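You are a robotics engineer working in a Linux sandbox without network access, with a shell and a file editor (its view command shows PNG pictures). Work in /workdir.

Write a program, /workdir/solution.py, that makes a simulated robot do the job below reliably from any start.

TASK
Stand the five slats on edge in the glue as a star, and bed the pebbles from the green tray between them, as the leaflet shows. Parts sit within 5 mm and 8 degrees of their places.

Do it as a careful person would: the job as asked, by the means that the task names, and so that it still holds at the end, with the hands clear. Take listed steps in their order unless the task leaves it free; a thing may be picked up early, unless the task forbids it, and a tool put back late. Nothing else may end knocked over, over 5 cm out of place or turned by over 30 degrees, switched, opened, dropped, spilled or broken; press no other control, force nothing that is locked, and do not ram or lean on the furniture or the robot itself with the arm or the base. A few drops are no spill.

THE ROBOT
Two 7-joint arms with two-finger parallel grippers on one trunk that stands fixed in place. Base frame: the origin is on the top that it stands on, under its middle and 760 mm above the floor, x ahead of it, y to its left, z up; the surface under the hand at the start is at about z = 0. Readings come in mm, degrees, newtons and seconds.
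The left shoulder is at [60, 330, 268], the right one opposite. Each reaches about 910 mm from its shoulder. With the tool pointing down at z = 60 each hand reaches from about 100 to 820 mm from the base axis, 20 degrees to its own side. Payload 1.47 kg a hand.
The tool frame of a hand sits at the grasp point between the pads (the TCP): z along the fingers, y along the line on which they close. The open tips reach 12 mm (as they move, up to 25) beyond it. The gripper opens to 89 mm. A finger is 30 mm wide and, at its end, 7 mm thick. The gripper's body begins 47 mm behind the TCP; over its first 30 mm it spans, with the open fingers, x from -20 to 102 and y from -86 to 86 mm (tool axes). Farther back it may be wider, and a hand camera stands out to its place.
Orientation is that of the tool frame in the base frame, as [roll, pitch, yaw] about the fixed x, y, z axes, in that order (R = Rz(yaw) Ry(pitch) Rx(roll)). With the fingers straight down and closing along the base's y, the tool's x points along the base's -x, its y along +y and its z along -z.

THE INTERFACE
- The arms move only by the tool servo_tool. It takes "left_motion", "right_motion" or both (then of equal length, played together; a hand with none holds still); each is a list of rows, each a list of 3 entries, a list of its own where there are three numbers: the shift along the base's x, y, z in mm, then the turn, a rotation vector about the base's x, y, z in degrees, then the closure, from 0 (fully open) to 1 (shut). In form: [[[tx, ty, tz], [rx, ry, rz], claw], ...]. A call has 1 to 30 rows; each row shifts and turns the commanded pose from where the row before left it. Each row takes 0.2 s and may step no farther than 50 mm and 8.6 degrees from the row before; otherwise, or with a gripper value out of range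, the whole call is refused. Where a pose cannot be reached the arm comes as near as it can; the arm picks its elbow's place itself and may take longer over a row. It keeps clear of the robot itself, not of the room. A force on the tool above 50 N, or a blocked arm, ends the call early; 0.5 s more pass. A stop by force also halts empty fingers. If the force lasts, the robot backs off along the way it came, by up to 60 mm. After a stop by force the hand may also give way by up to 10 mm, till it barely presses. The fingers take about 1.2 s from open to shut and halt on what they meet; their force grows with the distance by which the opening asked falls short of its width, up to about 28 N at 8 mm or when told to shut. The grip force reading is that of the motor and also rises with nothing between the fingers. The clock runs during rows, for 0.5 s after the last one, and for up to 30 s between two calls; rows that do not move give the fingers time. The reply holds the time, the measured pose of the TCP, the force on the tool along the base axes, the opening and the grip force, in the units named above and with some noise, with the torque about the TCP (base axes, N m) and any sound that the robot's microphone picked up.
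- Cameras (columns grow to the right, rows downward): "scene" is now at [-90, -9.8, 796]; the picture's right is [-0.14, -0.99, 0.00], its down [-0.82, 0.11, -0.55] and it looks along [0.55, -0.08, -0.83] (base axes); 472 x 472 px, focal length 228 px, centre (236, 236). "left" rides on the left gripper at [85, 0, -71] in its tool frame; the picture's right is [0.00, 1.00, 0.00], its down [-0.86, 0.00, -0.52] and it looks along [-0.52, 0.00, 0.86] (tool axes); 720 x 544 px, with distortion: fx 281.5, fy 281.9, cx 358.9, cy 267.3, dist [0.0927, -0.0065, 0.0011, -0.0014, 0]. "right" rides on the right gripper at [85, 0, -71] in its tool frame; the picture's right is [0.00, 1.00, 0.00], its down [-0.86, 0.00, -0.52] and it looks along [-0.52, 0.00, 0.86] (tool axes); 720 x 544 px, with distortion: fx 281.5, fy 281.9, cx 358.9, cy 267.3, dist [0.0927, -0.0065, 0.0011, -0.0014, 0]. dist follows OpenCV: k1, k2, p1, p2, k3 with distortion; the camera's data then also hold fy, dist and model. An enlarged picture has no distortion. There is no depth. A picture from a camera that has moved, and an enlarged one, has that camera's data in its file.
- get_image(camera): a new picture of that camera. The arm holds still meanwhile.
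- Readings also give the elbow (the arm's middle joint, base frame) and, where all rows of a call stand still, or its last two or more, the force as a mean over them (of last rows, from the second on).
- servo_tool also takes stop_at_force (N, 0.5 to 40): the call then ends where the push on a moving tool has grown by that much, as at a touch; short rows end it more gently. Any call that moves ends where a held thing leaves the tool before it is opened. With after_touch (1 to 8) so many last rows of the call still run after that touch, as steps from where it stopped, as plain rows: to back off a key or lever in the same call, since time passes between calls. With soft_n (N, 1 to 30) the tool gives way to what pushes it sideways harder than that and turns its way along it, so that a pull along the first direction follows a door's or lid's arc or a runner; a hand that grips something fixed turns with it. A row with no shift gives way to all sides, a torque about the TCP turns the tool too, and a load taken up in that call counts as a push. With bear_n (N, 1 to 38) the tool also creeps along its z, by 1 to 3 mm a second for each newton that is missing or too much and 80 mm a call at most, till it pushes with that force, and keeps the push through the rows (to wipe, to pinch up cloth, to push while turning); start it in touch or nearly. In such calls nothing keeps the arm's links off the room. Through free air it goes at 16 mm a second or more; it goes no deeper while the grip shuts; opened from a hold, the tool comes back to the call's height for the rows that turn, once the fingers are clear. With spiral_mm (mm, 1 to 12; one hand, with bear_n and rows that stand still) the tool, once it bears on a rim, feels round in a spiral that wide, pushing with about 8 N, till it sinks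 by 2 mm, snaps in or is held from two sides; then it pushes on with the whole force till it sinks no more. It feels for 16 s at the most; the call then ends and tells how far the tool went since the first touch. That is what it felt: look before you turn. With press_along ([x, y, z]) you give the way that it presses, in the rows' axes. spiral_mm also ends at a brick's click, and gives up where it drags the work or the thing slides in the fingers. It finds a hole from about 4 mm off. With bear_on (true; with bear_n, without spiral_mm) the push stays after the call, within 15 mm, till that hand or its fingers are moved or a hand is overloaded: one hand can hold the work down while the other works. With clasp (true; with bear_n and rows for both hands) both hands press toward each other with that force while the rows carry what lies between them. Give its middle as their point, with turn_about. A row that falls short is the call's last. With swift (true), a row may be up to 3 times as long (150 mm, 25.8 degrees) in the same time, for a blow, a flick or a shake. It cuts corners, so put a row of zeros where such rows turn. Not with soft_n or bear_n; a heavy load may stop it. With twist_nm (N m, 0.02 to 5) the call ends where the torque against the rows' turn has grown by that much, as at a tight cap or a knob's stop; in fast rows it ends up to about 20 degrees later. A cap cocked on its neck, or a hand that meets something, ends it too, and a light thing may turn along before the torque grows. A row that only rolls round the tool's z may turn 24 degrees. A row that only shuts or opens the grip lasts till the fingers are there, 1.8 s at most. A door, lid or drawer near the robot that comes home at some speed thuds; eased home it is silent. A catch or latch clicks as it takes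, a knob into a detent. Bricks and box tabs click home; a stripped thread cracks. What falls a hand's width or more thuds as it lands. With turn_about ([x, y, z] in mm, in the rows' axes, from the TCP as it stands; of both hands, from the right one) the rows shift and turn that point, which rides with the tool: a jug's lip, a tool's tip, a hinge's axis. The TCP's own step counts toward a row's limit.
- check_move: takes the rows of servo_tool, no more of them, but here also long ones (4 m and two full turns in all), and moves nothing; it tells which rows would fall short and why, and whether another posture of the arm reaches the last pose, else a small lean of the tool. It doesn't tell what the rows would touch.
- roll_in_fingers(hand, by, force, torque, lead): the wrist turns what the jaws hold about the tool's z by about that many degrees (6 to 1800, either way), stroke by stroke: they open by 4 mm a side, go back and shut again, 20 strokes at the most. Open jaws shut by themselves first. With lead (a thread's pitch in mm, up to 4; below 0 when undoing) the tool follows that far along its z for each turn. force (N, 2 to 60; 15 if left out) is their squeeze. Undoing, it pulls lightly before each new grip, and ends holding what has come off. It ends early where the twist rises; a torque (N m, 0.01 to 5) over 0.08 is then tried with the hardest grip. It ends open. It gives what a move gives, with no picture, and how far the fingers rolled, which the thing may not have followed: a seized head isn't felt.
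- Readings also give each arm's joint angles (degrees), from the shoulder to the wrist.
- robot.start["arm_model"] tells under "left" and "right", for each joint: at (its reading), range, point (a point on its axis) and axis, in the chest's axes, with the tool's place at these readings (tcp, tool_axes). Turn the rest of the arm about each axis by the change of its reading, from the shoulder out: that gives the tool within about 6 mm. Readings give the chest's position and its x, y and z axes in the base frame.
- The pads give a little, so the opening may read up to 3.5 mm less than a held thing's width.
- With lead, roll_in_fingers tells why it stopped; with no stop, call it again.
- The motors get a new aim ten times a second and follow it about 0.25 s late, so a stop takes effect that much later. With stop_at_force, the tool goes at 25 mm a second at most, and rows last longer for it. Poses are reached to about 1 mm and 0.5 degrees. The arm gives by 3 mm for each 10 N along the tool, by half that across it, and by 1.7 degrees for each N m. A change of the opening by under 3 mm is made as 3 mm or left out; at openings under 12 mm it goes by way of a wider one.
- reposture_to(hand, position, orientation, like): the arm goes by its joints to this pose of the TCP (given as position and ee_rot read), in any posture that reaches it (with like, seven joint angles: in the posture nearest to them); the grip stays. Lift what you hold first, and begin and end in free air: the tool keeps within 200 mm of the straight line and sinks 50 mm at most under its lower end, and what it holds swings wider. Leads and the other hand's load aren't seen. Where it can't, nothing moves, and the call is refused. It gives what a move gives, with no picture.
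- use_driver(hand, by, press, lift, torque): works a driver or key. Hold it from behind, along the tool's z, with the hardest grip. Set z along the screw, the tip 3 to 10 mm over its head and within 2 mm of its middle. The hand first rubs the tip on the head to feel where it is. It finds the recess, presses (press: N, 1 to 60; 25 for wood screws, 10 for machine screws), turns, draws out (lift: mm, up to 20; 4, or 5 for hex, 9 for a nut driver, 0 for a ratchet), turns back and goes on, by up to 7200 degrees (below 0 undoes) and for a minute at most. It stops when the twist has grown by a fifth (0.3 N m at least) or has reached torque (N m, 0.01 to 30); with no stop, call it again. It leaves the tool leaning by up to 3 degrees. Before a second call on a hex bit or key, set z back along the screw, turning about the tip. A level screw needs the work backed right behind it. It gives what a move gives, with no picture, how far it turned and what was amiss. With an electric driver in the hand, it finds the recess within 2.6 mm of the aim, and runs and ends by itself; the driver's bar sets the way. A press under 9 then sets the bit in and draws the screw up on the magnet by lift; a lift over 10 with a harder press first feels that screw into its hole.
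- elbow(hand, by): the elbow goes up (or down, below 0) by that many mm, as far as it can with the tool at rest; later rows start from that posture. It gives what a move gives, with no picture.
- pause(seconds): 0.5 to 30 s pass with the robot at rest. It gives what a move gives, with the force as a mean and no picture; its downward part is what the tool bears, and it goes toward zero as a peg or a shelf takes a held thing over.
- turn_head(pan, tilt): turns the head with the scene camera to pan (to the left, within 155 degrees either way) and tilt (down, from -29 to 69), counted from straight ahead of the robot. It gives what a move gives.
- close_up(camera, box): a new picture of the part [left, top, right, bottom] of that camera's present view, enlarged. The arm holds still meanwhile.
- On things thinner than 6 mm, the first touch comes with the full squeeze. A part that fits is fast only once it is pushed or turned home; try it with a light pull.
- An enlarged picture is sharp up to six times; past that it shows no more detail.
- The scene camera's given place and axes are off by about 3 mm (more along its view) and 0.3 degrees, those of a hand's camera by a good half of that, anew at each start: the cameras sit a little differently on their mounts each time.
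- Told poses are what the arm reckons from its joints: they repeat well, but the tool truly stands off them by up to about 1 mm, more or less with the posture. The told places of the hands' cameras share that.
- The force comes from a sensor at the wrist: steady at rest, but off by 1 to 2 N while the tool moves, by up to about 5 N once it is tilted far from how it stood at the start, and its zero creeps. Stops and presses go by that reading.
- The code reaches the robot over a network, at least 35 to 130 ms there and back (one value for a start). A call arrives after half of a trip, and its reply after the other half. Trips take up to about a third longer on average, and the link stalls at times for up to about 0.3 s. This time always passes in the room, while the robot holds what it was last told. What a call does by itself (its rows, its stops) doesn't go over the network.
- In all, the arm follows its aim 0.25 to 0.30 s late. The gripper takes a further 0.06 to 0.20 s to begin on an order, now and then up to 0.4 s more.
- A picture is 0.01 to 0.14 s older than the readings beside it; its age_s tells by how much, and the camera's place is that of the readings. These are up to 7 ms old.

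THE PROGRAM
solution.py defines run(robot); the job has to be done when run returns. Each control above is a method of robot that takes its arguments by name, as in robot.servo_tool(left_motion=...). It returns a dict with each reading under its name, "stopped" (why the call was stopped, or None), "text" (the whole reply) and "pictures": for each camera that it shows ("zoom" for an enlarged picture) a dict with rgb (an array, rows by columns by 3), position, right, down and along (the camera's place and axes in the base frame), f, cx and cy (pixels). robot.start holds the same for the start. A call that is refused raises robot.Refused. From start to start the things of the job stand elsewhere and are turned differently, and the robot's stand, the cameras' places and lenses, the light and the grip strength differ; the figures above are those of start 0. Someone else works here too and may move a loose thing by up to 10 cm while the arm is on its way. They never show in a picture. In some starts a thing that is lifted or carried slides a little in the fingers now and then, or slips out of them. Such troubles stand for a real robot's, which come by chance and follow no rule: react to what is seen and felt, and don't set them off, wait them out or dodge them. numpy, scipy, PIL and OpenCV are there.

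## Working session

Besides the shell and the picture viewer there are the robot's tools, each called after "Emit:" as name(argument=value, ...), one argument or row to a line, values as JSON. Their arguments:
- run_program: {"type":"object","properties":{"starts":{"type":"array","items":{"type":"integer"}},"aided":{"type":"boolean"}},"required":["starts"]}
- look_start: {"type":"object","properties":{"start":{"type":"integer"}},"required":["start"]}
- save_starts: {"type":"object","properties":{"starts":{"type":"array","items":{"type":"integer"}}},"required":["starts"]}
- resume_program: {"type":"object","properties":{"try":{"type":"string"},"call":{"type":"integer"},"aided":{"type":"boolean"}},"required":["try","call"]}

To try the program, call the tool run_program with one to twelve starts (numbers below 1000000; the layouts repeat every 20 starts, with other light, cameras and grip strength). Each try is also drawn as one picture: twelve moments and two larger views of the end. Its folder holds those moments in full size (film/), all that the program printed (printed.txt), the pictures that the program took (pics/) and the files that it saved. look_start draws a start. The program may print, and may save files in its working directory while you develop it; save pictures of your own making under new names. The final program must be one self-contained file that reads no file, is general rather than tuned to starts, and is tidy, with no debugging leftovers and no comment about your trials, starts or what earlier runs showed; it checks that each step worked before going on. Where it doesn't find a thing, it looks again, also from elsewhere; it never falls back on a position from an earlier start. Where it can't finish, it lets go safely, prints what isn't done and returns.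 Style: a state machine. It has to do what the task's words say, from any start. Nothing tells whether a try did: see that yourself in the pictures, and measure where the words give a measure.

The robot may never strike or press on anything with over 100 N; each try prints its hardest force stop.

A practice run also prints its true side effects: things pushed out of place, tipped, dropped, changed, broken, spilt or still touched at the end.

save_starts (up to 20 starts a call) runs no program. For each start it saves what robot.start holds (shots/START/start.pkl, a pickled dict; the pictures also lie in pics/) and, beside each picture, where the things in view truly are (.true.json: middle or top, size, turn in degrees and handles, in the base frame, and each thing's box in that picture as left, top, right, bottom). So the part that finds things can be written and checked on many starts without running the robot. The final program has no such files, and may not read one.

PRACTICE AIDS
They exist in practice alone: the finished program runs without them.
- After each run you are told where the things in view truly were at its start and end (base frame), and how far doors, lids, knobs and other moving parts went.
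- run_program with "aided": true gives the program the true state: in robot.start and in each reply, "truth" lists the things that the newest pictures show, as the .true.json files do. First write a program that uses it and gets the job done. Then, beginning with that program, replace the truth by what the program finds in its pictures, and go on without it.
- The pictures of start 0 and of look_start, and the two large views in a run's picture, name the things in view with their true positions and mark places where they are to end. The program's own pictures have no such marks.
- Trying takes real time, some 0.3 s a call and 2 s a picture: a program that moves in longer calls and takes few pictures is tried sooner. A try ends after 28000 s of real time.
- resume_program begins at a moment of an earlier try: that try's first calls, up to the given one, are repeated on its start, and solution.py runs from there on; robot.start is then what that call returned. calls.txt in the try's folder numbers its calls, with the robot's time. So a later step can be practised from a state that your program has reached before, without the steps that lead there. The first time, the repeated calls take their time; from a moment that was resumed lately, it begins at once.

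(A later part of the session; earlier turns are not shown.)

```bash
cd /workdir && sed -n 1,520p core.py
```

```text
"""Pebble star: stands five slats on edge in the glue and beds fourteen pebbles between them.

The left hand sets the slats, the right hand the pebbles, in the leaflet's order. Lengths are in
mm and angles in degrees. A plane pose is (x, y, yaw); a hand's pose is (x, y, z, yaw, tilt, roll).
"""
from dataclasses import dataclass, replace
from enum import Enum, auto

import cv2
import numpy as np
from scipy import ndimage
from scipy.spatial.transform import Rotation

# ---------------------------------------------------------------- the things

GLUE_Z, RACK_Z, TRAY_Z, TABLE_Z = 8.3, 8.0, 4.0, 0.0
BOARD_EDGES = (95.0, 74.5, 96.7, 75.2)  # the glue's edges from the board's middle: +x, +y, -x, -y
SLAT_LENGTH, SLAT_THICKNESS, SLAT_HEIGHT = 110.0, 8.0, 21.3
TRAY_HALF, TRAY_WALL = np.array([89.0, 131.0]), 5.0

ANGLES, RADIUS_STEP = np.arange(0.0, 360.0, 2.0), 0.05
RADII = np.arange(2.0, 22.0, RADIUS_STEP)
TINT_WEIGHTS = np.float32([1, 2.5, 2.5])
PEBBLE_HEIGHT = {"red": 18.0, "tan": 17.0, "black": 16.0, "grey": 15.0}
PEBBLE_COLOUR = {"red": (0.45, 0.25, 0.21), "tan": (0.70, 0.66, 0.53),
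                 "black": (0.19, 0.19, 0.19), "grey": (0.41, 0.44, 0.46)}
PEBBLE_SHAPE = {  # the outline from above: harmonics of its radius
    "red": (12.96, 0, .95 + .48j, -.67j, .06 + .16j, .15 - .22j, .03 + .05j, .05 - .02j),
    "tan": (13.05, 0, 1.25 + .26j, -.42 + .04j, .03 - .06j, -.01 - .04j, .06 + .10j, -.02 + .03j),
    "black": (11.52, 0, 1.35 - .03j, -.36 + .37j, .20 + .09j, -.03 + .01j, -.01 - .04j, -.03 + .02j),
    "grey": (11.03, 0, .29 - .27j, .24 - .01j, .02 - .02j, -.08 - .01j, -.08 - .03j, -.03 + .05j)}

QUARTERS = ((1, 1), (-1, 1), (1, -1), (-1, -1))
LEAFLET = (  # its steps in order: the kind of part and its poses on the board
    ("slat", [(0.0, 0.0, 90.0)]),
    ("slat", [(50.1 * a, 37.6 * b, 38.0 * a * b) for a, b in QUARTERS]),
    ("red", [(42.6, 0.0, 0.0), (-42.6, 0.0, 0.0)]),
    ("tan", [(75.2 * a, 19.8 * b, -90 - 20.0 * a * b) for a, b in QUARTERS]),
    ("black", [(20.3 * a, 42.6 * b, -90 - 14.5 * a * b) for a, b in QUARTERS]),
    ("grey", [(45.5 * a, 60.8 * b, -90 - 54.5 * a * b) for a, b in QUARTERS]))
SLAT_EASE = np.array([1.8, 1.1])  # the diagonals keep this much farther from the middle
GOOD, ALLOWED = (3.7, 5.0), (4.5, 7.0)  # how far a part may be off its place, and turned
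MOST_TRIES, MOST_PICKS, MOST_TROUBLES = 8, 80, 30  # for one place, and for the whole job

# ---------------------------------------------------------------- the robot

DOWN = np.diag([-1.0, 1.0, -1.0])
MOUNT = np.array([85.0, 0.0, -70.7])  # a hand's camera in the tool frame
MOUNT_AXES = np.array([[0, 1, 0], [-0.8563, 0, -0.5165], [-0.5165, 0, 0.8563]])
TIPS_IN_CAMERA = np.array([0.0, 18.46, 109.3])
FULL_OPENING, TIP_REACH, WRIST_LENGTH = 88.9, 25.3, 247.0
PAD_HALF, PLATE_HALF, PLATE_THICKNESS, BAR_HALF, BAR_THICKNESS = 15.0, 15.5, 7.0, 9.0, 13.3
HAND_CORNERS = np.array([(x, y * s) for x, y in ((-102, 45), (20, 45), (9, 70), (-9, 70)) for s in (1, -1)], float)
BACK_LIMIT = 585.0  # the leaflet and the heater stand behind this x
CARRY_Z = 76.0
HANDOVER = (350.0, 0.0, 100.0)  # where the hands meet
RELEASE_GAP = 1.3
LOOK_YAW = 180.0
TIP_YAW, TIP_TILT = 90.0, 60.0  # how the hand leans to lay a pebble flat


# ---------------------------------------------------------------- geometry

def heading(deg):
    a = np.radians(deg)
    return np.stack([np.cos(a), np.sin(a)], -1)


def turned(points, deg):
    p = np.asarray(points, float)
    c, s = np.cos(np.radians(deg)), np.sin(np.radians(deg))
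    return np.stack([c * p[..., 0] - s * p[..., 1], s * p[..., 0] + c * p[..., 1]], -1)


def wrap(deg, period=360.0):
    return (deg + period / 2) % period - period / 2


def to_world(frame, points):
    return frame[..., :2] + turned(points, frame[..., 2])


def to_frame(frame, points):
    return turned(np.asarray(points) - frame[:2], -frame[2])


def compose(frame, pose):
    return np.append(to_world(frame, pose[:2]), frame[2] + pose[2])


def relative(frame, pose):
    return np.append(to_frame(frame, pose[:2]), pose[2] - frame[2])


def apart(a, b):
    return float(np.hypot(a[0] - b[0], a[1] - b[1]))


def at_height(points, z):
    p = np.asarray(points, float)
    return np.concatenate([p, np.broadcast_to(z, p.shape[:-1])[..., None]], -1)


def grid(centre, half, step, yaw=0.0):
    a, b = (np.arange(-int(h / step), int(h / step) + 1) * step for h in half)
    return np.asarray(centre)[:2] + turned(np.stack(np.meshgrid(a, b, indexing="ij"), -1), yaw)


def box_distance(points, half):
    """Distance to a rectangle round the origin, below zero inside it."""
    d = np.abs(points) - half
    return np.linalg.norm(np.maximum(d, 0), axis=-1) + np.minimum(d.max(-1), 0)


def peak(values):
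    """Where the values are highest along the last axis, between samples."""
    i = np.clip(np.argmax(values, -1), 1, values.shape[-1] - 2)[..., None]
    a, b, c = (np.take_along_axis(values, i + k, -1)[..., 0] for k in (-1, 0, 1))
    return i[..., 0] + np.clip((a - c) / np.minimum(2 * (a - 2 * b + c), -1e-9), -1, 1)


def radii_of(harmonics, angles=ANGLES):
    return np.real(np.exp(1j * np.radians(angles)[..., None] * np.arange(len(harmonics))) @ np.array(harmonics))


OUTLINES = {kind: np.array([radii_of(shape, side * (ANGLES - ANGLES[:, None])) for side in (1, -1)])
            for kind, shape in PEBBLE_SHAPE.items()}  # by the side that is up, the turn and the angle
OVALS = np.array([radii_of(((long + short) / 2, 0, (long - short) / 2), ANGLES - ANGLES[:90, None])
                  for long in (11.0, 12.5, 14.0) for short in (8.0, 9.5, 11.0)])


@dataclass(eq=False)
class Part:
    kind: str
    pose: np.ndarray
    floor: float  # the height of what it rests on
    upright: bool = True  # a slat on edge, a pebble with its top side up
    exact: bool = False  # its turn has been measured
    fit: float = 1.0  # how well its outline showed in the picture, from 0 to 1
    traced: np.ndarray = None  # the radii of a pebble that does not lie flat; its yaw is along its length

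    @property
    def half(self):
        return np.array([SLAT_LENGTH, SLAT_THICKNESS if self.upright else SLAT_HEIGHT]) / 2

    @property
    def height(self):
        if self.kind == "slat":
            return SLAT_HEIGHT if self.upright else SLAT_THICKNESS
        return PEBBLE_HEIGHT[self.kind] * (1.0 if self.traced is None else 1.45)

    @property
    def radii(self):
        """A pebble's outline at ANGLES, in its own frame."""
        return OUTLINES[self.kind][0 if self.upright else 1, 0] if self.traced is None else self.traced

    def distance(self, points):
        p = to_frame(self.pose, points)
        if self.kind == "slat":
            return box_distance(p, self.half)
        angle = np.degrees(np.arctan2(p[..., 1], p[..., 0]))
        return np.linalg.norm(p, axis=-1) - self.radii[np.rint(angle / 2).astype(int) % len(ANGLES)]

    def outline(self):
        if self.kind == "slat":
            return to_world(self.pose, np.linspace(np.array([-1, 1]) * self.half, self.half, 23)[:, None]
                            * [(1, 1), (1, -1)]).reshape(-1, 2)
        return to_world(self.pose, heading(ANGLES[::5]) * self.radii[::5, None])

    def gap(self, other):
        """The distance between two parts, below zero where they overlap."""
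        return min(self.distance(other.outline()).min(), self.distance(other.pose[:2]))

    def error(self, pose):
        """How far it is from this pose, and how far turned."""
        return apart(self.pose, pose), abs(wrap(self.pose[2] - pose[2], 180 if self.kind == "slat" else 360))


@dataclass(eq=False)
class Place:
    step: int
    kind: str
    pose: np.ndarray  # on the board
    part: Part = None  # what lies there now
    tries: int = 0
    done: bool = False

    def judge(self, board, parts):
        """Finds its part among these. One that has passed before is left alone within wider limits."""
        pose = compose(board, self.pose)
        near = [part for part in parts if part.kind == self.kind and apart(part.pose, pose) < 15]
        self.part = part = min(near, key=lambda part: apart(part.pose, pose), default=None)
        limits = ALLOWED if self.done or self.tries >= 3 else GOOD
        self.done = (part is not None and part.exact and (part.upright or self.kind != "slat")
                     and all(np.less_equal(part.error(pose), limits)))


# ---------------------------------------------------------------- seeing

class View:
    """A picture, in units of the glue's white, and the camera that took it."""

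    def __init__(self, picture, position, white):
        self.image = picture["rgb"].astype(np.float32) / np.float32(white)
        self.position = np.array(position, float)
        self.axes = np.array([picture[k] for k in ("right", "down", "along")], float)
        self.focal = np.array([picture["f"], picture.get("fy", picture["f"])], float)
        self.centre = np.array([picture["cx"], picture["cy"]], float)
        self.dist = picture.get("dist")

    def slopes(self, points):
        q = (np.asarray(points, float) - self.position) @ self.axes.T
        return q[..., :2] / np.maximum(q[..., 2:], 1.0)

    def pixels(self, points):
        x, y = np.moveaxis(self.slopes(points), -1, 0)
        if self.dist is not None:
            k1, k2, p1, p2, k3 = self.dist
            r = np.minimum(x * x + y * y, 4.0)
            g = 1 + k1 * r + k2 * r ** 2 + k3 * r ** 3
            x, y = (x * g + 2 * p1 * x * y + p2 * (r + 2 * x * x),
                    y * g + p1 * (r + 2 * y * y) + 2 * p2 * x * y)
        return np.stack([x, y], -1) * self.focal + self.centre

    def at(self, pixels):
        uv = pixels.reshape(-1, pixels.shape[-2], 2).astype(np.float32)
        found = cv2.remap(self.image, uv, None, cv2.INTER_LINEAR, borderMode=cv2.BORDER_REPLICATE)
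        return found.reshape(pixels.shape[:-1] + (3,))

    def colours(self, points):
        return self.at(self.pixels(points))

    def sees(self, points):
        """Which points lie in the picture, and not where the fingers may hide them."""
        uv, (x, y) = self.pixels(points), np.moveaxis(self.slopes(points), -1, 0)
        inside = ((uv >= 0) & (uv <= np.array(self.image.shape[1::-1]) - 1)).all(-1)
        return inside & (y < np.clip(0.6 * np.abs(x) - 0.25, 0.12, 0.7))


def tints(colours):
    """Brightness and two tints; a shadow changes the first and hardly the others."""
    r, g, b = np.moveaxis(np.asarray(colours, np.float32), -1, 0)
    level = (r + g + b) / 3 + 0.06
    return np.stack([np.log(level), (r - b) / level, (g - (r + b) / 2) / level], -1)


def brightness(colours):
    return np.log(colours.mean(-1) + 0.06)


def brown(colours):
    """1 on the rack's brown, 0 on other colours."""
    r, g, b = np.moveaxis(colours, -1, 0)
    return np.clip(np.minimum(0.6 * (r - g), g - b) / ((r + g + b) / 3 + 0.04) / 0.12 - 0.17, 0, 1)


def paint(colours):
    """1 on the slats' paint, 0 on the rack and on light things."""
    return (1 - brown(colours)) * np.clip((0.45 - np.minimum(colours[..., 1], colours[..., 2] + 0.1)) / 0.15, 0, 1)


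def glue_edge(inner, outer):
    """How much two neighbouring colours look like the glue's edge, from 0 to 1."""
    return np.tanh(np.maximum(brightness(inner) - brightness(outer), 0) / 0.15)


def slat_edge(inner, outer):
    """The same for a slat's edge: paint within, a lighter or brown ground without, or any sharp change."""
    darker = (np.sqrt(np.abs(outer.min(-1))) - np.sqrt(np.abs(inner.min(-1)))) / 0.25
    browner = np.minimum(paint(inner), brown(outer))
    change = np.linalg.norm((tints(inner) - tints(outer)) * TINT_WEIGHTS, axis=-1) / 0.5
    return 0.6 * np.tanh(np.maximum(darker, 1.5 * browner).clip(0)) + 0.4 * np.tanh(change)


def likeness(colours, kind):
    """1 where the colour is that of such a pebble, 0 where it is far from it."""
    spread = (0.45, 0.3, 0.14) if kind == "red" else (0.45, 0.12, 0.09)
    return np.exp(-(((tints(colours) - tints(PEBBLE_COLOUR[kind])) / spread) ** 2).sum(-1) ** 2)


def fingertips(view):
    """The middle between the open fingertips, in the camera's axes."""
    offsets = np.linspace(-0.07, 0.07, 281)

    def edge(x, y, way):
        points = np.stack([x, y], -1)[:, None] + offsets[:, None] * np.array(way)
        shade = view.at(points * view.focal + view.centre).mean((0, 2))
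        return np.interp(peak(ndimage.gaussian_filter1d(shade, 3, order=1)), np.arange(len(offsets)), offsets)

    tips = []
    for side in (-1, 1):
        x, y = side * 0.425, 0.168
        down = np.linspace(0.025, 0.08, 24)
        for _ in range(3):
            x -= side * edge(x - side * 0.3 * down, y + down, (-side, 0))
            y -= edge(x + side * np.linspace(0.028, 0.05, 12), np.full(12, y), (0, -1))
        tips.append((x, y))
    tips = np.array(tips)
    return np.append(tips.mean(0), 1.0) * 92.0 / (tips[1, 0] - tips[0, 0])


def box_edges(reaches, top, bottom, camera, counts):
    """Rows (x, y, normal x, normal y, inner z, outer z) round a box as this camera sees it."""
    rows = []
    for k, reach in enumerate(reaches):
        normal, along = heading(90.0 * k), heading(90.0 * k + 90)
        spread = np.linspace(-1, 1, counts[k % 2]) * (0.9 * reaches[(k + 1) % 4] - 1)
        outer = bottom if camera @ normal > reach else top
        rows += [(*(reach * normal + t * along), *normal, top, outer) for t in spread]
    return np.array(rows)


def board_edges():
    return box_edges(BOARD_EDGES, GLUE_Z, GLUE_Z, np.zeros(2), (30, 36))


def slat_edges(slat, view):
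    return box_edges(np.tile(slat.half, 2), slat.floor + slat.height, slat.floor,
                     to_frame(slat.pose, view.position[:2]), (7, 20))


def edge_fits(view, edges, measure, pose, offsets, width):
    """How well each edge point would fit, were it moved out by these offsets."""
    return measure(*(view.colours(at_height(to_world(
        pose, edges[:, None, :2] + (offsets + side * width)[:, None] * edges[:, None, 2:4]), z[:, None]))
        for side, z in ((-1, edges[:, 4]), (1, edges[:, 5]))))


def fit_edges(view, edges, measure, pose, reach, turn):
    """The pose near this one at which the edges fit best, and how well each point does."""
    cube = np.stack(np.meshgrid(*[np.linspace(-1, 1, 15)] * 3, indexing="ij"), -1).reshape(-1, 3)
    levers = np.vstack([edges[:, 2:4].T, np.radians(edges[:, 0] * edges[:, 3] - edges[:, 1] * edges[:, 2])])
    for span in (reach, reach, 0.8):
        moves = cube * (span, span, turn * span / reach)
        steps = np.rint(moves @ levers / 0.1).astype(int)
        offsets = np.arange(steps.min(), steps.max() + 1) * 0.1
        table = edge_fits(view, edges, measure, pose, offsets, max(0.5, span / 6))
        fits = table[np.arange(len(edges)), steps - steps.min()].mean(-1)
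        pose = compose(pose, moves[fits >= fits.max() - 0.003].mean(0))
    return pose, edge_fits(view, edges, measure, pose, np.zeros(1), 1.0)[:, 0]


def side_fits(edges, fits):
    return np.array([fits[edges[:, 2:4] @ heading(90.0 * k) > 0.5].mean() for k in range(4)])


def fit_board(view, pose, reach=6.0):
    """The board's pose near this one, or None."""
    edges = board_edges()
    pose, fits = fit_edges(view, edges, glue_edge, pose, reach, reach / 2)
    sides = side_fits(edges, fits)
    return pose if min(sides) > 0.12 and np.mean(sides) > 0.35 else None


def find_board(view, centre, half):
    """The likeliest pose of the board: four edges that are lighter within than without."""
    best, step = (-1.0, None), 2.0
    reach = np.hypot(*half) + 125
    for yaw in np.arange(-60.0, 61.0, 2.5):
        points = grid(centre, (reach, reach), step, yaw)
        shade = brightness(view.colours(at_height(points, GLUE_Z)))
        sides = []
        for axis, (across, along) in enumerate(((95, 75), (75, 95))):
            rise = np.tanh(ndimage.gaussian_filter1d(shade, 0.8, axis, order=1) / 0.03)
            rise = ndimage.uniform_filter1d(rise, int(2 * along / step) - 4, 1 - axis)
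            sides += [np.roll(side * rise, side * round(across / step), axis) for side in (1, -1)]
        fit = (np.min(sides, 0) + np.mean(sides, 0)) * (box_distance(points - centre, half) < 0)
        if fit.max() > best[0]:
            best = fit.max(), np.append(points.reshape(-1, 2)[fit.argmax()], yaw)
    return best[1]


def register(view, board, slats):
    """The board's pose as this close view has it, by its edges and its slats, or None."""
    edges = [board_edges()]
    for slat in slats:
        own, pose = slat_edges(slat, view), relative(board, slat.pose)
        edges.append(np.column_stack([to_world(pose, own[:, :2]), -turned(own[:, 2:4], pose[2]), own[:, 5], own[:, 4]]))
    edges = np.vstack(edges)
    edges = edges[view.sees(at_height(to_world(board, edges[:, :2]), edges[:, 4]))]
    if len(edges) < 20:
        return board
    pose, fits = fit_edges(view, edges, glue_edge, board, 3.0, 0.6)
    return pose if fits.mean() > 0.25 and apart(pose, board) < 4 else None


def distinct(parts):
    """The parts without those that overlap one that fits better."""
    kept = []
    for part in sorted(parts, key=lambda part: -part.fit):
        if all(part.gap(other) > -3 or part.kind == other.kind == "slat" and part.error(other.pose)[1] > 25
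               for other in kept):
            kept.append(part)
    return kept


def fit_slat(view, slat, reach):
    """The slat, moved to where its edges fit best."""
    edges = slat_edges(slat, view)
    pose, fits = fit_edges(view, edges, slat_edge, slat.pose, reach, reach * 0.7)
    sides = side_fits(edges, fits)
    return replace(slat, pose=pose, exact=True, fit=min(sides.mean(), sides.min() + 0.4))


def find_slats(view, centre, half, floor_at, expected=(), least=0.62):
    """The slats in this region, on edge or flat."""
    slats = [seen for slat in expected if (seen := fit_slat(view, slat, 4.0)).fit > 0.5]
    points = grid(centre, np.add(half, 60), 2.0)
    lifted = at_height(points, GLUE_Z + SLAT_HEIGHT - 4)
    painted = (paint(view.colours(lifted)) * view.sees(lifted)).astype(np.float32)
    for slat in slats:
        painted[slat.distance(points) < 3] = 0
    cell = grid((0, 0), (60, 60), 2.0)
    yaws = np.arange(0.0, 180.0, 3.0)
    fits = []
    for yaw in yaws:
        u, v = np.abs(np.moveaxis(turned(cell, -yaw), -1, 0))
        middle, flanks = ((u < 52) & (np.abs(v - shift) < 3.5) for shift in (0, 17))
        fits.append(cv2.filter2D(painted, -1, middle / middle.sum() - flanks / flanks.sum()))
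    fits = np.array(fits) * (box_distance(points - centre[:2], half) < 0)
    best, turn = fits.max(0), yaws[fits.argmax(0)]
    for _ in range(12):
        i = np.unravel_index(best.argmax(), best.shape)
        if best[i] < 0.3:
            break
        pose = np.append(points[i], turn[i])
        floor = floor_at(view, pose)
        slat = max((fit_slat(view, Part("slat", compose(pose, (along, 0, 0)), floor, upright), 8.0)
                    for along in (-14, 0, 14) for upright in (True, False)), key=lambda slat: slat.fit)
        if slat.fit > least:
            slats.append(slat)
            best[slat.distance(points) < 5] = 0
        best[Part("slat", pose, floor).distance(points) < 5] = 0
    return distinct(slats)


def find_tray(view, centre, half):
    """The pose of the green tray, or None."""
    points = grid(centre, half, 1.5)
    shades = tints(ndimage.gaussian_filter(view.colours(at_height(points, 12.0)), (1, 1, 0)))
    labels, count = ndimage.label(ndimage.binary_opening(shades[..., 2] > 0.13, iterations=2))
    if not count:
        return None
    patch = points[labels == 1 + np.argmax(np.bincount(labels.ravel())[1:])]
    middle, size, yaw = cv2.minAreaRect(patch.astype(np.float32))
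    if size[0] > size[1]:
        size, yaw = size[::-1], yaw + 90
    return np.append(middle, wrap(yaw, 180)) if np.abs(np.array(size) - 2 * TRAY_HALF).max() < 14 else None


def rim_strength(view, centre, z, blur):
    """How sharply the colour changes outward from a centre, at ANGLES and RADII, and the colours."""
    colours = view.colours(at_height(centre + heading(ANGLES)[:, None] * RADII[:, None], z))
    sigma = max(blur, 0.9 * np.linalg.norm(view.position - (*centre, z)) / view.focal[0]) / RADIUS_STEP
    change = ndimage.gaussian_filter(tints(colours) * TINT_WEIGHTS, (1.5, sigma, 0), (0, 1, 0),
                                     mode=("wrap", "nearest", "nearest"))
    return np.linalg.norm(change, axis=-1) * sigma, colours


def match_outline(view, outlines, centre, z, stages):
    """Which of the outlines fits best near this point: its index, that of its turn, and its centre."""
    centre, rays = np.array(centre[:2], float), np.arange(0, len(ANGLES), 3)
    for reach, stride, blur in stages:
        gain = np.tanh(rim_strength(view, centre, z, blur)[0] / 0.1).ravel()
        shifts = grid((0, 0), (reach, reach), reach / 6).reshape(-1, 2)
        starts = rays * len(RADII) + 0.5 + (shifts @ heading(ANGLES[rays]).T - RADII[0]) / RADIUS_STEP
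        fits = np.array([[gain.take((starts + outline[rays] / RADIUS_STEP).astype(int), mode="clip").mean(-1)
                          for outline in turns[::stride]] for turns in outlines])
        index, turn, shift = np.unravel_index(fits.argmax(), fits.shape)
        centre = centre + shifts[shift]
    return index, turn * stride, centre


def follow_rim(strength, outline, reach, basis, spread):
    """Bends an outline to the rim near it. Gives the basis' terms, the misses left and the rim's sharpness."""
    found = RADII[0] + RADIUS_STEP * peak(np.where(np.abs(RADII - outline[:, None]) < reach, strength, 0))
    gain = np.tanh(strength[np.arange(len(ANGLES)), np.rint((found - RADII[0]) / RADIUS_STEP).astype(int)] / 0.1)
    weights = gain
    for _ in range(6):
        terms = np.linalg.lstsq(basis * weights[:, None], (found - outline) * weights, rcond=None)[0]
        misses = found - outline - basis @ terms
        weights = gain / np.hypot(1, misses / spread)
    return terms, np.abs(misses), gain


def has_colour(colours, outline, kind):
    return likeness(np.median(colours[:, (RADII > 4) & (RADII < outline.min() - 1)], (0, 1)), kind) > 0.02


def fit_pebble(view, kind, centre, floor):
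    """The flat-lying pebble that fits best near this point. Its turn is true only from straight above."""
    z, rays = floor + PEBBLE_HEIGHT[kind] / 2, heading(ANGLES)
    swell = PEBBLE_HEIGHT[kind] / 2 * rays @ (centre[:2] - view.position[:2]) / (view.position[2] - z)
    outlines = np.hypot(OUTLINES[kind], swell)
    side, turn, centre = match_outline(view, outlines, centre, z, ((4.0, 6, 0.5), (1.2, 3, 0.25), (0.3, 2, 0.12)))
    strength, colours = rim_strength(view, centre, z, 0.1)
    outline = outlines[side, turn]
    slope = (np.roll(outline, 1) - np.roll(outline, -1)) / (2 * ANGLES[1])
    terms, misses, gain = follow_rim(strength, outline, 0.35, np.column_stack([rays, slope, np.ones(len(rays))]), 0.06)
    pose = np.append(centre + terms[:2], wrap(ANGLES[turn] + terms[2]))
    fit = np.percentile(gain, 20) * has_colour(colours, outline, kind)
    return Part(kind, pose, floor, side == 0, np.median(misses) < 0.055, fit)


def trace_pebble(view, kind, centre, floor):
    """A pebble that lies on its side or leans, by the smooth outline that shows round this point."""
    z = floor + 11.0
    index, turn, centre = match_outline(view, OVALS, centre, z, ((4.0, 8, 0.5), (1.2, 4, 0.35)))
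    strength, colours = rim_strength(view, centre, z, 0.1)
    outline = OVALS[index, turn]
    basis = np.column_stack([np.ones(len(ANGLES))] + [heading(k * ANGLES) for k in range(1, 5)])
    for reach in (1.2, 0.7, 0.35):
        terms, _, gain = follow_rim(strength, outline, reach, basis, 0.15)
        outline = np.clip(outline + basis @ terms, 6.0, 17.0)
    turn = (outline + np.roll(outline, len(ANGLES) // 2)).argmax()
    fit = np.percentile(gain, 25) * has_colour(colours, outline, kind)
    return Part(kind, np.append(centre, ANGLES[turn]), floor, fit=fit, traced=np.roll(outline, -turn))


def lies_alone(view, pebble):
```

```bash
cd /workdir && sed -n 520,940p core.py
```

```text
def lies_alone(view, pebble):
    """Whether the ground round a pebble is plain, unlike that in a heap of others."""
    ground = tints(view.colours(at_height(pebble.pose[:2] + 21 * heading(ANGLES), pebble.floor))) * TINT_WEIGHTS
    return np.percentile(np.linalg.norm(ground - np.median(ground, 0), axis=-1), 55) < 0.15


def find_pebbles(view, centre, half, floor_at, expected=(), slats=(), least=0.62):
    """The pebbles in this region."""
    pebbles = [seen for pebble in expected
               if (seen := fit_pebble(view, pebble.kind, pebble.pose, pebble.floor)).fit > 0.5]
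    points = grid(centre, np.add(half, 18), 1.0)
    lifted = at_height(points, 14.0)
    colours = ndimage.gaussian_filter(view.colours(lifted), (1, 1, 0))
    free = np.min([part.distance(points) for part in [*slats, *pebbles]] + [np.full(points.shape[:2], 99.0)], 0)
    usable = view.sees(lifted) & (box_distance(points - centre[:2], half) < 0) & (free > 5)
    radius = np.linalg.norm(grid((0, 0), (18, 18), 1.0), axis=-1)
    for kind, (size, *_) in PEBBLE_SHAPE.items():
        disc, ring = radius < size - 2, np.abs(radius - size - 4) < 1.5
        like = likeness(colours, kind)
        fits = usable * (cv2.filter2D(like, -1, disc / disc.sum()) - cv2.filter2D(like * (free > 4), -1, ring / ring.sum()))
        for _ in range(8):
            point = points.reshape(-1, 2)[fits.argmax()]
            if fits.max() < 0.35:
                break
            pebble = fit_pebble(view, kind, point, floor_at(view, point))
            if pebble.fit <= least:
                pebble = trace_pebble(view, kind, point, pebble.floor)
            if (pebble.fit > least and all(pebble.gap(slat) > -4 for slat in slats)
                    and (pebble.floor in (GLUE_Z, TRAY_Z) or lies_alone(view, pebble))):
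                pebbles.append(pebble)
            fits[np.linalg.norm(points - point, axis=-1) < 14] = 0
    return [replace(pebble, exact=False) for pebble in distinct(pebbles)]


# ---------------------------------------------------------------- planning

@dataclass
class Grasp:
    pose: np.ndarray  # the tool's plane pose in the part's frame
    width: float
    lift: float  # the fingertips above the part's underside
    gap: float  # each finger's room as it comes down, open
    cost: float


@dataclass
class Move:
    cost: float
    grasp: Grasp
    goal: np.ndarray
    floor: float
    place: Place = None  # None where the part is only set aside
    tipped: bool = False  # let go with the hand leaning


class Surroundings:
    """What the fingers have to keep clear of."""

    def __init__(self, parts, board, tray, mishaps):
        self.parts, self.board, self.tray, self.mishaps = parts, board, tray, mishaps
        self.maps = {}

    def distances(self, points, z):
        """The distance from points at this height to the nearest thing."""
        room = np.full(points.shape[:-1], 50.0)
        middle = points.reshape(-1, 2).mean(0)
        reach = np.linalg.norm(points - middle, axis=-1).max()
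        for part in self.parts:
            if part.floor + part.height > z - 1 and part.distance(middle) < reach:
                room = np.minimum(room, part.distance(points))
        if z < GLUE_Z + 0.5:
            room = np.minimum(room, box_distance(to_frame(self.board, points), BOARD_EDGES[2:]))
        if self.tray is not None and z < 13.5:
            wall = box_distance(to_frame(self.tray, points), TRAY_HALF - 12) - 12 + TRAY_WALL / 2
            room = np.minimum(room, np.abs(wall) - TRAY_WALL / 2)
        return room

    def room(self, points, z):
        """The same for many points close together, read from a map."""
        centre = np.round(points.reshape(-1, 2)[::7].mean(0) / 20) * 20
        if (*centre, z) not in self.maps:
            self.maps[(*centre, z)] = self.distances(grid(centre, (80, 80), 0.8), z)
        cells = np.moveaxis((points - centre + 80) / 0.8, -1, 0)
        return ndimage.map_coordinates(self.maps[(*centre, z)], cells, order=1, mode="nearest")

    def finger_room(self, tools, openings, z):
        """The fingers' least distance from anything, for each tool pose, with the tips at z."""
        room = []
        for half, inner, outer, rise in ((PLATE_HALF, 0.0, PLATE_THICKNESS, 0.0),
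                                         (BAR_HALF, PLATE_THICKNESS, BAR_THICKNESS, 7.5)):
            x = np.r_[np.linspace(-half, half, 9), -half, half, -half, half]
            y = np.r_[[outer] * 9, [inner] * 2, [(inner + outer) / 2] * 2] + np.asarray(openings)[..., None] / 2
            y = np.concatenate([y, -y], -1)
            points = np.stack([np.broadcast_to(np.tile(x, 2), y.shape), y], -1)
            room.append(self.room(to_world(tools[..., None, :], points), z + rise).min(-1))
        return np.minimum(*room)

    def hand_fits(self, tools):
        """Whether the hand keeps off the tall things at the back and beside the tray's right edge."""
        corners = to_world(tools[..., None, :], HAND_CORNERS)
        fits = corners[..., 0].max(-1) < BACK_LIMIT
        if self.tray is not None:
            beyond = -TRAY_HALF[1] - to_frame(self.tray, corners)[..., 1]
            fits &= (beyond < np.where(np.abs(HAND_CORNERS[:, 1]) > 60, 0, 35)).all(-1)
        return fits

    def distrust(self, tools):
        """A cost for tool poses like those at which something went wrong."""
        return sum(2.0 * (np.linalg.norm(tools[:, :2] - tool[:2], axis=-1) < 6) * (np.abs(wrap(tools[:, 2] - tool[2], 180)) < 12)
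                   for tool in self.mishaps)


def pebble_grasps(pebble):
    """Ways to pinch a pebble; with the pads' edges, where there is no room beside it."""
    outline = heading(ANGLES) * pebble.radii[:, None]
    tangent = np.roll(outline, -2, 0) - np.roll(outline, 2, 0)
    grasps = []
    for angle in np.arange(0.0, 360.0, 5.0):
        along, across = turned(outline, -angle).T
        slopes = turned(tangent, -angle)
        for offset in (0, 4, 7, 10, 12, 14, 15, 16, 17):
            covered = along > offset - PAD_HALF
            ends = np.where(covered, across, -99).argmax(), np.where(covered, across, 99).argmin()
            width = across[ends[0]] - across[ends[1]]
            skew = abs(np.degrees(np.arctan2(along[ends[0]] - along[ends[1]], width)))
            slope = max(np.degrees(np.arctan2(abs(slopes[k, 1]), abs(slopes[k, 0]))) for k in ends)
            margin = min(along[k] for k in ends) - (offset - PAD_HALF)
            if slope > 16 or skew > 16:
                continue
            cost = (skew / 9) ** 2 + (slope / 9) ** 2 + (max(0.0, 6 - margin) / 5) ** 2 + offset / 40
            point = turned((offset, (across[ends[0]] + across[ends[1]]) / 2), angle)
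            grasps += [Grasp(np.append(point, angle + flip), width, 4.5, gap, cost + extra + flip / 1200)
                       for flip in (0, 180) for gap, extra in ((4.0, 0.0), (1.8, 1.5))]
    return grasps


def slat_grasps(slat):
    """Ways to hold a slat on edge by its faces, or a flat one by its edges with room for a second hand."""
    if slat.upright:
        holds = [(offset, flip, lift, abs(offset) / 12 + shallow) for offset in np.arange(-40.0, 41.0, 8.0)
                 for flip in (0, 180) for lift, shallow in ((10.0, 0.0), (15.0, 2.0))]
    else:
        holds = [(offset * side, 90 + 90 * side, 2.0, abs(offset - 32) / 8)
                 for offset in (24.0, 32.0, 40.0, 48.0) for side in (1, -1)]
    return [Grasp(np.array([offset, 0.0, flip]), 2 * slat.half[1], lift, gap, cost + narrow)
            for offset, flip, lift, cost in holds for gap, narrow in ((6.0, 0.0), (3.0, 1.0))]


def tools_over(pose, grasps):
    poses = np.array([grasp.pose for grasp in grasps])
    return np.column_stack([to_world(pose, poses[:, :2]), pose[2] + poses[:, 2]])


def rate_grasps(arm, grasps, pose, floor, around, openings, wanted, least):
    """What it costs to have the fingers down at a part in this pose, for each grasp."""
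    tools, lifts = tools_over(pose, grasps), np.array([grasp.lift for grasp in grasps])
    room = np.zeros(len(grasps))
    for lift in set(lifts):
        room[lifts == lift] = around.finger_room(tools[lifts == lift], openings[lifts == lift], floor + lift)
    costs = arm.strain(tools) + around.distrust(tools) + np.maximum(wanted - room, 0) ** 2 * 1.4 / wanted
    return np.where(around.hand_fits(tools) & (room > least), costs, np.inf)


def usable_grasps(arm, part, around):
    """The grasps with which the fingers get at the part where it lies, with what that costs."""
    grasps = slat_grasps(part) if part.kind == "slat" else pebble_grasps(part)
    openings = np.array([grasp.width + 2 * grasp.gap for grasp in grasps])
    costs = rate_grasps(arm, grasps, part.pose, part.floor, around, openings, 2.5, -0.3)
    return [replace(grasp, cost=grasp.cost + cost) for grasp, cost in zip(grasps, costs) if cost < np.inf]


def best_move(arm, grasps, goals, floor, around):
    """The cheapest way to set a part down at one of the goals (x, y, yaw, cost), or None."""
    moves = []
    openings = np.array([grasp.width + 2 * RELEASE_GAP for grasp in grasps])
    for goal in np.array(goals) if grasps else ():
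        costs = rate_grasps(arm, grasps, goal[:3], floor, around, openings, 1.5, -1.0)
        costs += goal[3] + np.array([grasp.cost for grasp in grasps])
        moves.append(Move(costs.min(), grasps[costs.argmin()], goal[:3], floor))
    return cheapest(moves)


def cheapest(moves):
    return min((move for move in moves if move and move.cost < np.inf), key=lambda move: move.cost, default=None)


# ---------------------------------------------------------------- moving

class Trouble(Exception):
    """A step did not go as meant."""


def orientation(yaw, tilt=0.0, roll=0.0):
    return Rotation.from_euler("ZYX", [yaw, tilt, roll], degrees=True).as_matrix() @ DOWN


class Arm:
    """One arm. Its pose is the measured one, with the yaw counted on through the wrist's range."""

    def __init__(self, robot, side):
        self.robot, self.side = robot, side
        self.sign = 1 if side == "left" else -1
        self.shoulder = np.array([60.0, 330.0 * self.sign, 268.0])
        self.take_reading(robot.start)
        self.asked = self.opening
        self.lens = robot.start["pictures"][side]
        self.camera_bias = self.lens["position"] - (self.pose[:3] + self.rotation @ MOUNT)
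        self.mount_error = None
        self.first_posture = robot.start[side + "_joint angles"]
        self.stuck = False
        self.white = np.percentile(self.lens["rgb"].reshape(-1, 3), 90, axis=0)

    @property
    def opening(self):
        return self.reading[self.side + "_opening"]

    def bearing(self, points):
        return np.degrees(np.arctan2(points[..., 1] - self.shoulder[1], points[..., 0] - self.shoulder[0]))

    def strain(self, tools):
        """A cost for tool poses that bring the wrist near the end of its range."""
        return np.maximum(1 - np.abs(wrap(tools[..., 2] - self.bearing(tools))) / 25, 0) * 0.6

    def take_reading(self, reading):
        self.reading = reading
        self.rotation = Rotation.from_euler("xyz", reading[self.side + "_ee_rot"], degrees=True).as_matrix()
        yaw, tilt, roll = Rotation.from_matrix(self.rotation @ DOWN).as_euler("ZYX", degrees=True)
        position = np.array(reading[self.side + "_position"], float)
        wound = self.bearing(position) + 180 + self.sign * reading[self.side + "_joint angles"][6]
        self.pose = np.append(position, (wound + wrap(yaw - wound), tilt, roll))

    def play(self, steps, opening=None, **limits):
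        self.asked = self.asked if opening is None else opening
        claw = float(np.clip(1 - self.asked / FULL_OPENING, 0, 1))
        rows = [[list(map(float, shift)), list(map(float, turn)), claw] for shift, turn in steps]
        self.take_reading(self.robot.servo_tool(**{self.side + "_motion": rows}, **limits))

    def follow(self, poses, opening=None, **limits):
        """Plays one row for each pose. Tells whether the arm went all the way untouched."""
        for first in range(0, len(poses), 30):
            steps, position, rotation = [], self.pose[:3], self.rotation
            for pose in poses[first:first + 30]:
                turn = orientation(*pose[3:]) @ rotation.T
                steps.append((pose[:3] - position, Rotation.from_matrix(turn).as_rotvec(degrees=True)))
                position, rotation = pose[:3], turn @ rotation
            self.play(steps, opening, **limits)
            askew = np.degrees(Rotation.from_matrix(self.rotation @ rotation.T).magnitude())
            if self.reading["stopped"] or np.linalg.norm(self.pose[:3] - position) > 4 or askew > 2.5:
                return False
        return True

    def line(self, start, end, step):
        count = max(1, int(np.ceil(max(np.linalg.norm(end[:3] - start[:3]) / step,
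                                       np.linalg.norm(end[3:] - start[3:]) / 8.0))))
        return list(start + (end - start) * np.arange(1, count + 1)[:, None] / count)

    def travel(self, x, y, z, yaw, tilt=0.0, roll=0.0, opening=None, step=35.0):
        """Goes over to a pose at the greater of both heights, keeping off the back."""
        for _ in range(3):
            bearing = self.bearing(np.array([x, y]))
            wound = self.pose[3] + wrap(yaw - self.pose[3]) - bearing
            end = np.array([x, y, z, bearing + (wound if -12 < wound < 372 else wound % 360), tilt, roll])
            start, over = self.pose.copy(), end.copy()
            start[2] = over[2] = max(self.pose[2], z, CARRY_Z)
            level = self.line(start, over, step)
            for pose in level[:-1]:
                pose[0] = min(pose[0], BACK_LIMIT - turned(HAND_CORNERS, pose[3])[:, 0].max())
            poses, last = [], self.pose
            for pose in [start, *level, end]:
                if np.abs(pose - last).max() > 0.01:
                    poses += self.line(last, pose, step + 10)
                last = pose
            if self.follow(poses + [end], opening):
                return
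            if self.reading["stopped"]:
                break
        self.stuck = not self.reading["stopped"]
        raise Trouble(f"the {self.side} arm did not get there: {self.reading['stopped'] or 'out of reach'}")

    def rise(self, z, step=8.0):
        if z > self.pose[2] and not self.follow(self.line(self.pose, np.r_[self.pose[:2], z, self.pose[3:]], step)):
            raise Trouble(f"the {self.side} arm was stopped as it rose: {self.reading['stopped']}")

    def sink(self, tool, z, step, force):
        """Goes straight down to z at this plane pose. Tells whether it touched something on the way."""
        end = np.array([*tool[:2], z, self.pose[3] + wrap(tool[2] - self.pose[3]), 0.0, 0.0])
        start = np.r_[end[:2], self.pose[2], end[3:]]
        return not self.follow(self.line(self.pose, start, step) + self.line(start, end, step), stop_at_force=force)

    def reach(self, distance, step, **limits):
        """Goes along the fingers, or back. Tells whether it went all the way untouched."""
        end = self.pose + np.r_[self.rotation[:, 2] * distance, 0, 0, 0]
        return self.follow(self.line(self.pose, end, step) + [end], **limits)

    def grip(self, opening, **limits):
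        for _ in range(2):
            self.play([np.zeros((2, 3))], opening, **limits)

    def holds(self):
        return self.asked == 0 and self.opening > 3.5

    def keep_elbow_up(self):
        elbow = (self.reading[self.side + "_elbow"] - self.shoulder)[:2]
        if abs(turned(elbow, -self.bearing(self.pose))[1]) > 70 and self.pose[2] > CARRY_Z - 15:
            self.take_reading(self.robot.elbow(hand=self.side, by=300))

    def view(self, picture):
        view = View(picture, picture["position"], self.white)
        view.position -= self.camera_bias + (0 if self.mount_error is None else self.mount_error @ view.axes)
        return view

    def look(self, centre=None, half=None, z=GLUE_Z, yaw=0.0):
        """A picture from where the hand is: the whole of it, or enlarged on a patch."""
        if centre is None:
            return self.view(self.robot.get_image(camera=self.side)["pictures"][self.side])
        aim = View(self.lens, self.pose[:3] + self.rotation @ MOUNT, 1.0)
        aim.axes = MOUNT_AXES @ self.rotation.T
        pixels = aim.pixels(at_height(grid(centre, half, min(half) / 4, yaw), z)).reshape(-1, 2)
        size = aim.image.shape[1::-1]
        box = np.r_[np.clip(pixels.min(0), 0, size), np.clip(pixels.max(0) + 1, 0, size)]
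        return self.view(self.robot.close_up(camera=self.side, box=[int(v) for v in box])["pictures"]["zoom"])

    def hold_camera(self, point, z, tilt=20.0):
        """Brings the camera straight over a point, from a side where the wrist keeps off the shoulder."""
        def position(yaw):
            return np.append(point[:2], z) - orientation(yaw, tilt) @ MOUNT

        def awkwardness(yaw):
            wrist = position(yaw) - WRIST_LENGTH * orientation(yaw, tilt)[:, 2]
            return abs(yaw - LOOK_YAW) + 9 * max(0.0, 245 - np.linalg.norm(wrist - self.shoulder))

        self.keep_elbow_up()
        yaw = min(np.arange(30.0, 331.0, 30.0), key=awkwardness)
        self.travel(*position(yaw), yaw, tilt, opening=None if self.holds() else FULL_OPENING)

    def calibrate(self, board):
        """Finds how the camera sits on the hand, from the fingertips seen against the glue."""
        errors = []
        for shift in (50.0, 35.0, 20.0):
            self.travel(board[0] + shift, board[1], CARRY_Z, LOOK_YAW, opening=FULL_OPENING)
            zoom = self.robot.close_up(camera=self.side, box=[180, 220, 540, 400])["pictures"]["zoom"]
            errors.append(fingertips(self.view(zoom)) - TIPS_IN_CAMERA)
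        error = np.median(errors, 0)
        if np.linalg.norm(error) > 12:
            raise Trouble(f"the {self.side} camera does not show the fingertips where they belong")
        self.mount_error = error

    def unwind(self):
        """Frees an arm that has run into the end of its joints."""
        self.stuck = False
        self.follow(self.line(self.pose, np.r_[self.pose[:2], max(self.pose[2], 220.0), self.pose[3:]], 30.0))
        self.take_reading(self.robot.reposture_to(hand=self.side, position=[420.0, 270.0 * self.sign, 290.0],
                                                  orientation=[180.0, 0.0, 180.0], like=self.first_posture))

    def park(self):
        spot = np.array([330.0, 450.0 * self.sign, 270.0])
        if np.linalg.norm(self.pose[:3] - spot) > 10:
            self.travel(*spot, LOOK_YAW, opening=FULL_OPENING)


# ---------------------------------------------------------------- the job

class State(Enum):
    PREPARE = auto()
    REVIEW = auto()
    FIND = auto()
    PLAN = auto()
    PICK = auto()
    STAND_UP = auto()
    CARRY = auto()
    SET_DOWN = auto()
    TIP_OVER = auto()
    RECOVER = auto()
    FINISH = auto()
    END = auto()


class Job:
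    def __init__(self, robot):
        self.robot = robot
        self.arms = {side: Arm(robot, side) for side in ("left", "right")}
        self.arm = None  # the arm at work
        self.places = [Place(step, kind, np.array(pose)) for step, (kind, poses) in enumerate(LEAFLET) for pose in poses]
        self.board = self.tray = None
        self.on_board, self.off_board = [], []  # the parts in the latest looks
        self.strays = []  # those on the board that are not in a place
        self.open_places = []  # of the step in hand
        self.leads = []  # (kind, point): where a part was lost or set aside
        self.mishaps = []  # tool poses at which the fingers met something or took no hold
        self.part = self.move = self.held_width = None
        self.doubted = None  # where a part last failed to show between the fingers
        self.prepared = self.inspected = False
        self.picks = self.troubles = 0

    def run(self):
        state = State.PREPARE
        while state is not State.END:
            try:
                state = getattr(self, state.name.lower())()
            except (Trouble, self.robot.Refused) as trouble:
                print(f"{state.name}: {trouble}")
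                self.troubles += 1
                state = (State.END if state is State.FINISH else
                         State.FINISH if self.troubles > MOST_TROUBLES else State.RECOVER)

    # ---- looking

    @property
    def other_arm(self):
        return self.arms["right" if self.arm.side == "left" else "left"]

    def use(self, side):
        """Puts this arm to work and the other one out of its way. Tells whether that was a change."""
        changed = self.arm is not self.arms[side]
        if changed:
            self.arm = self.arms[side]
            self.other_arm.park()
        return changed

    def floor_at(self, view, point):
        """The height that a part at this point rests on."""
```

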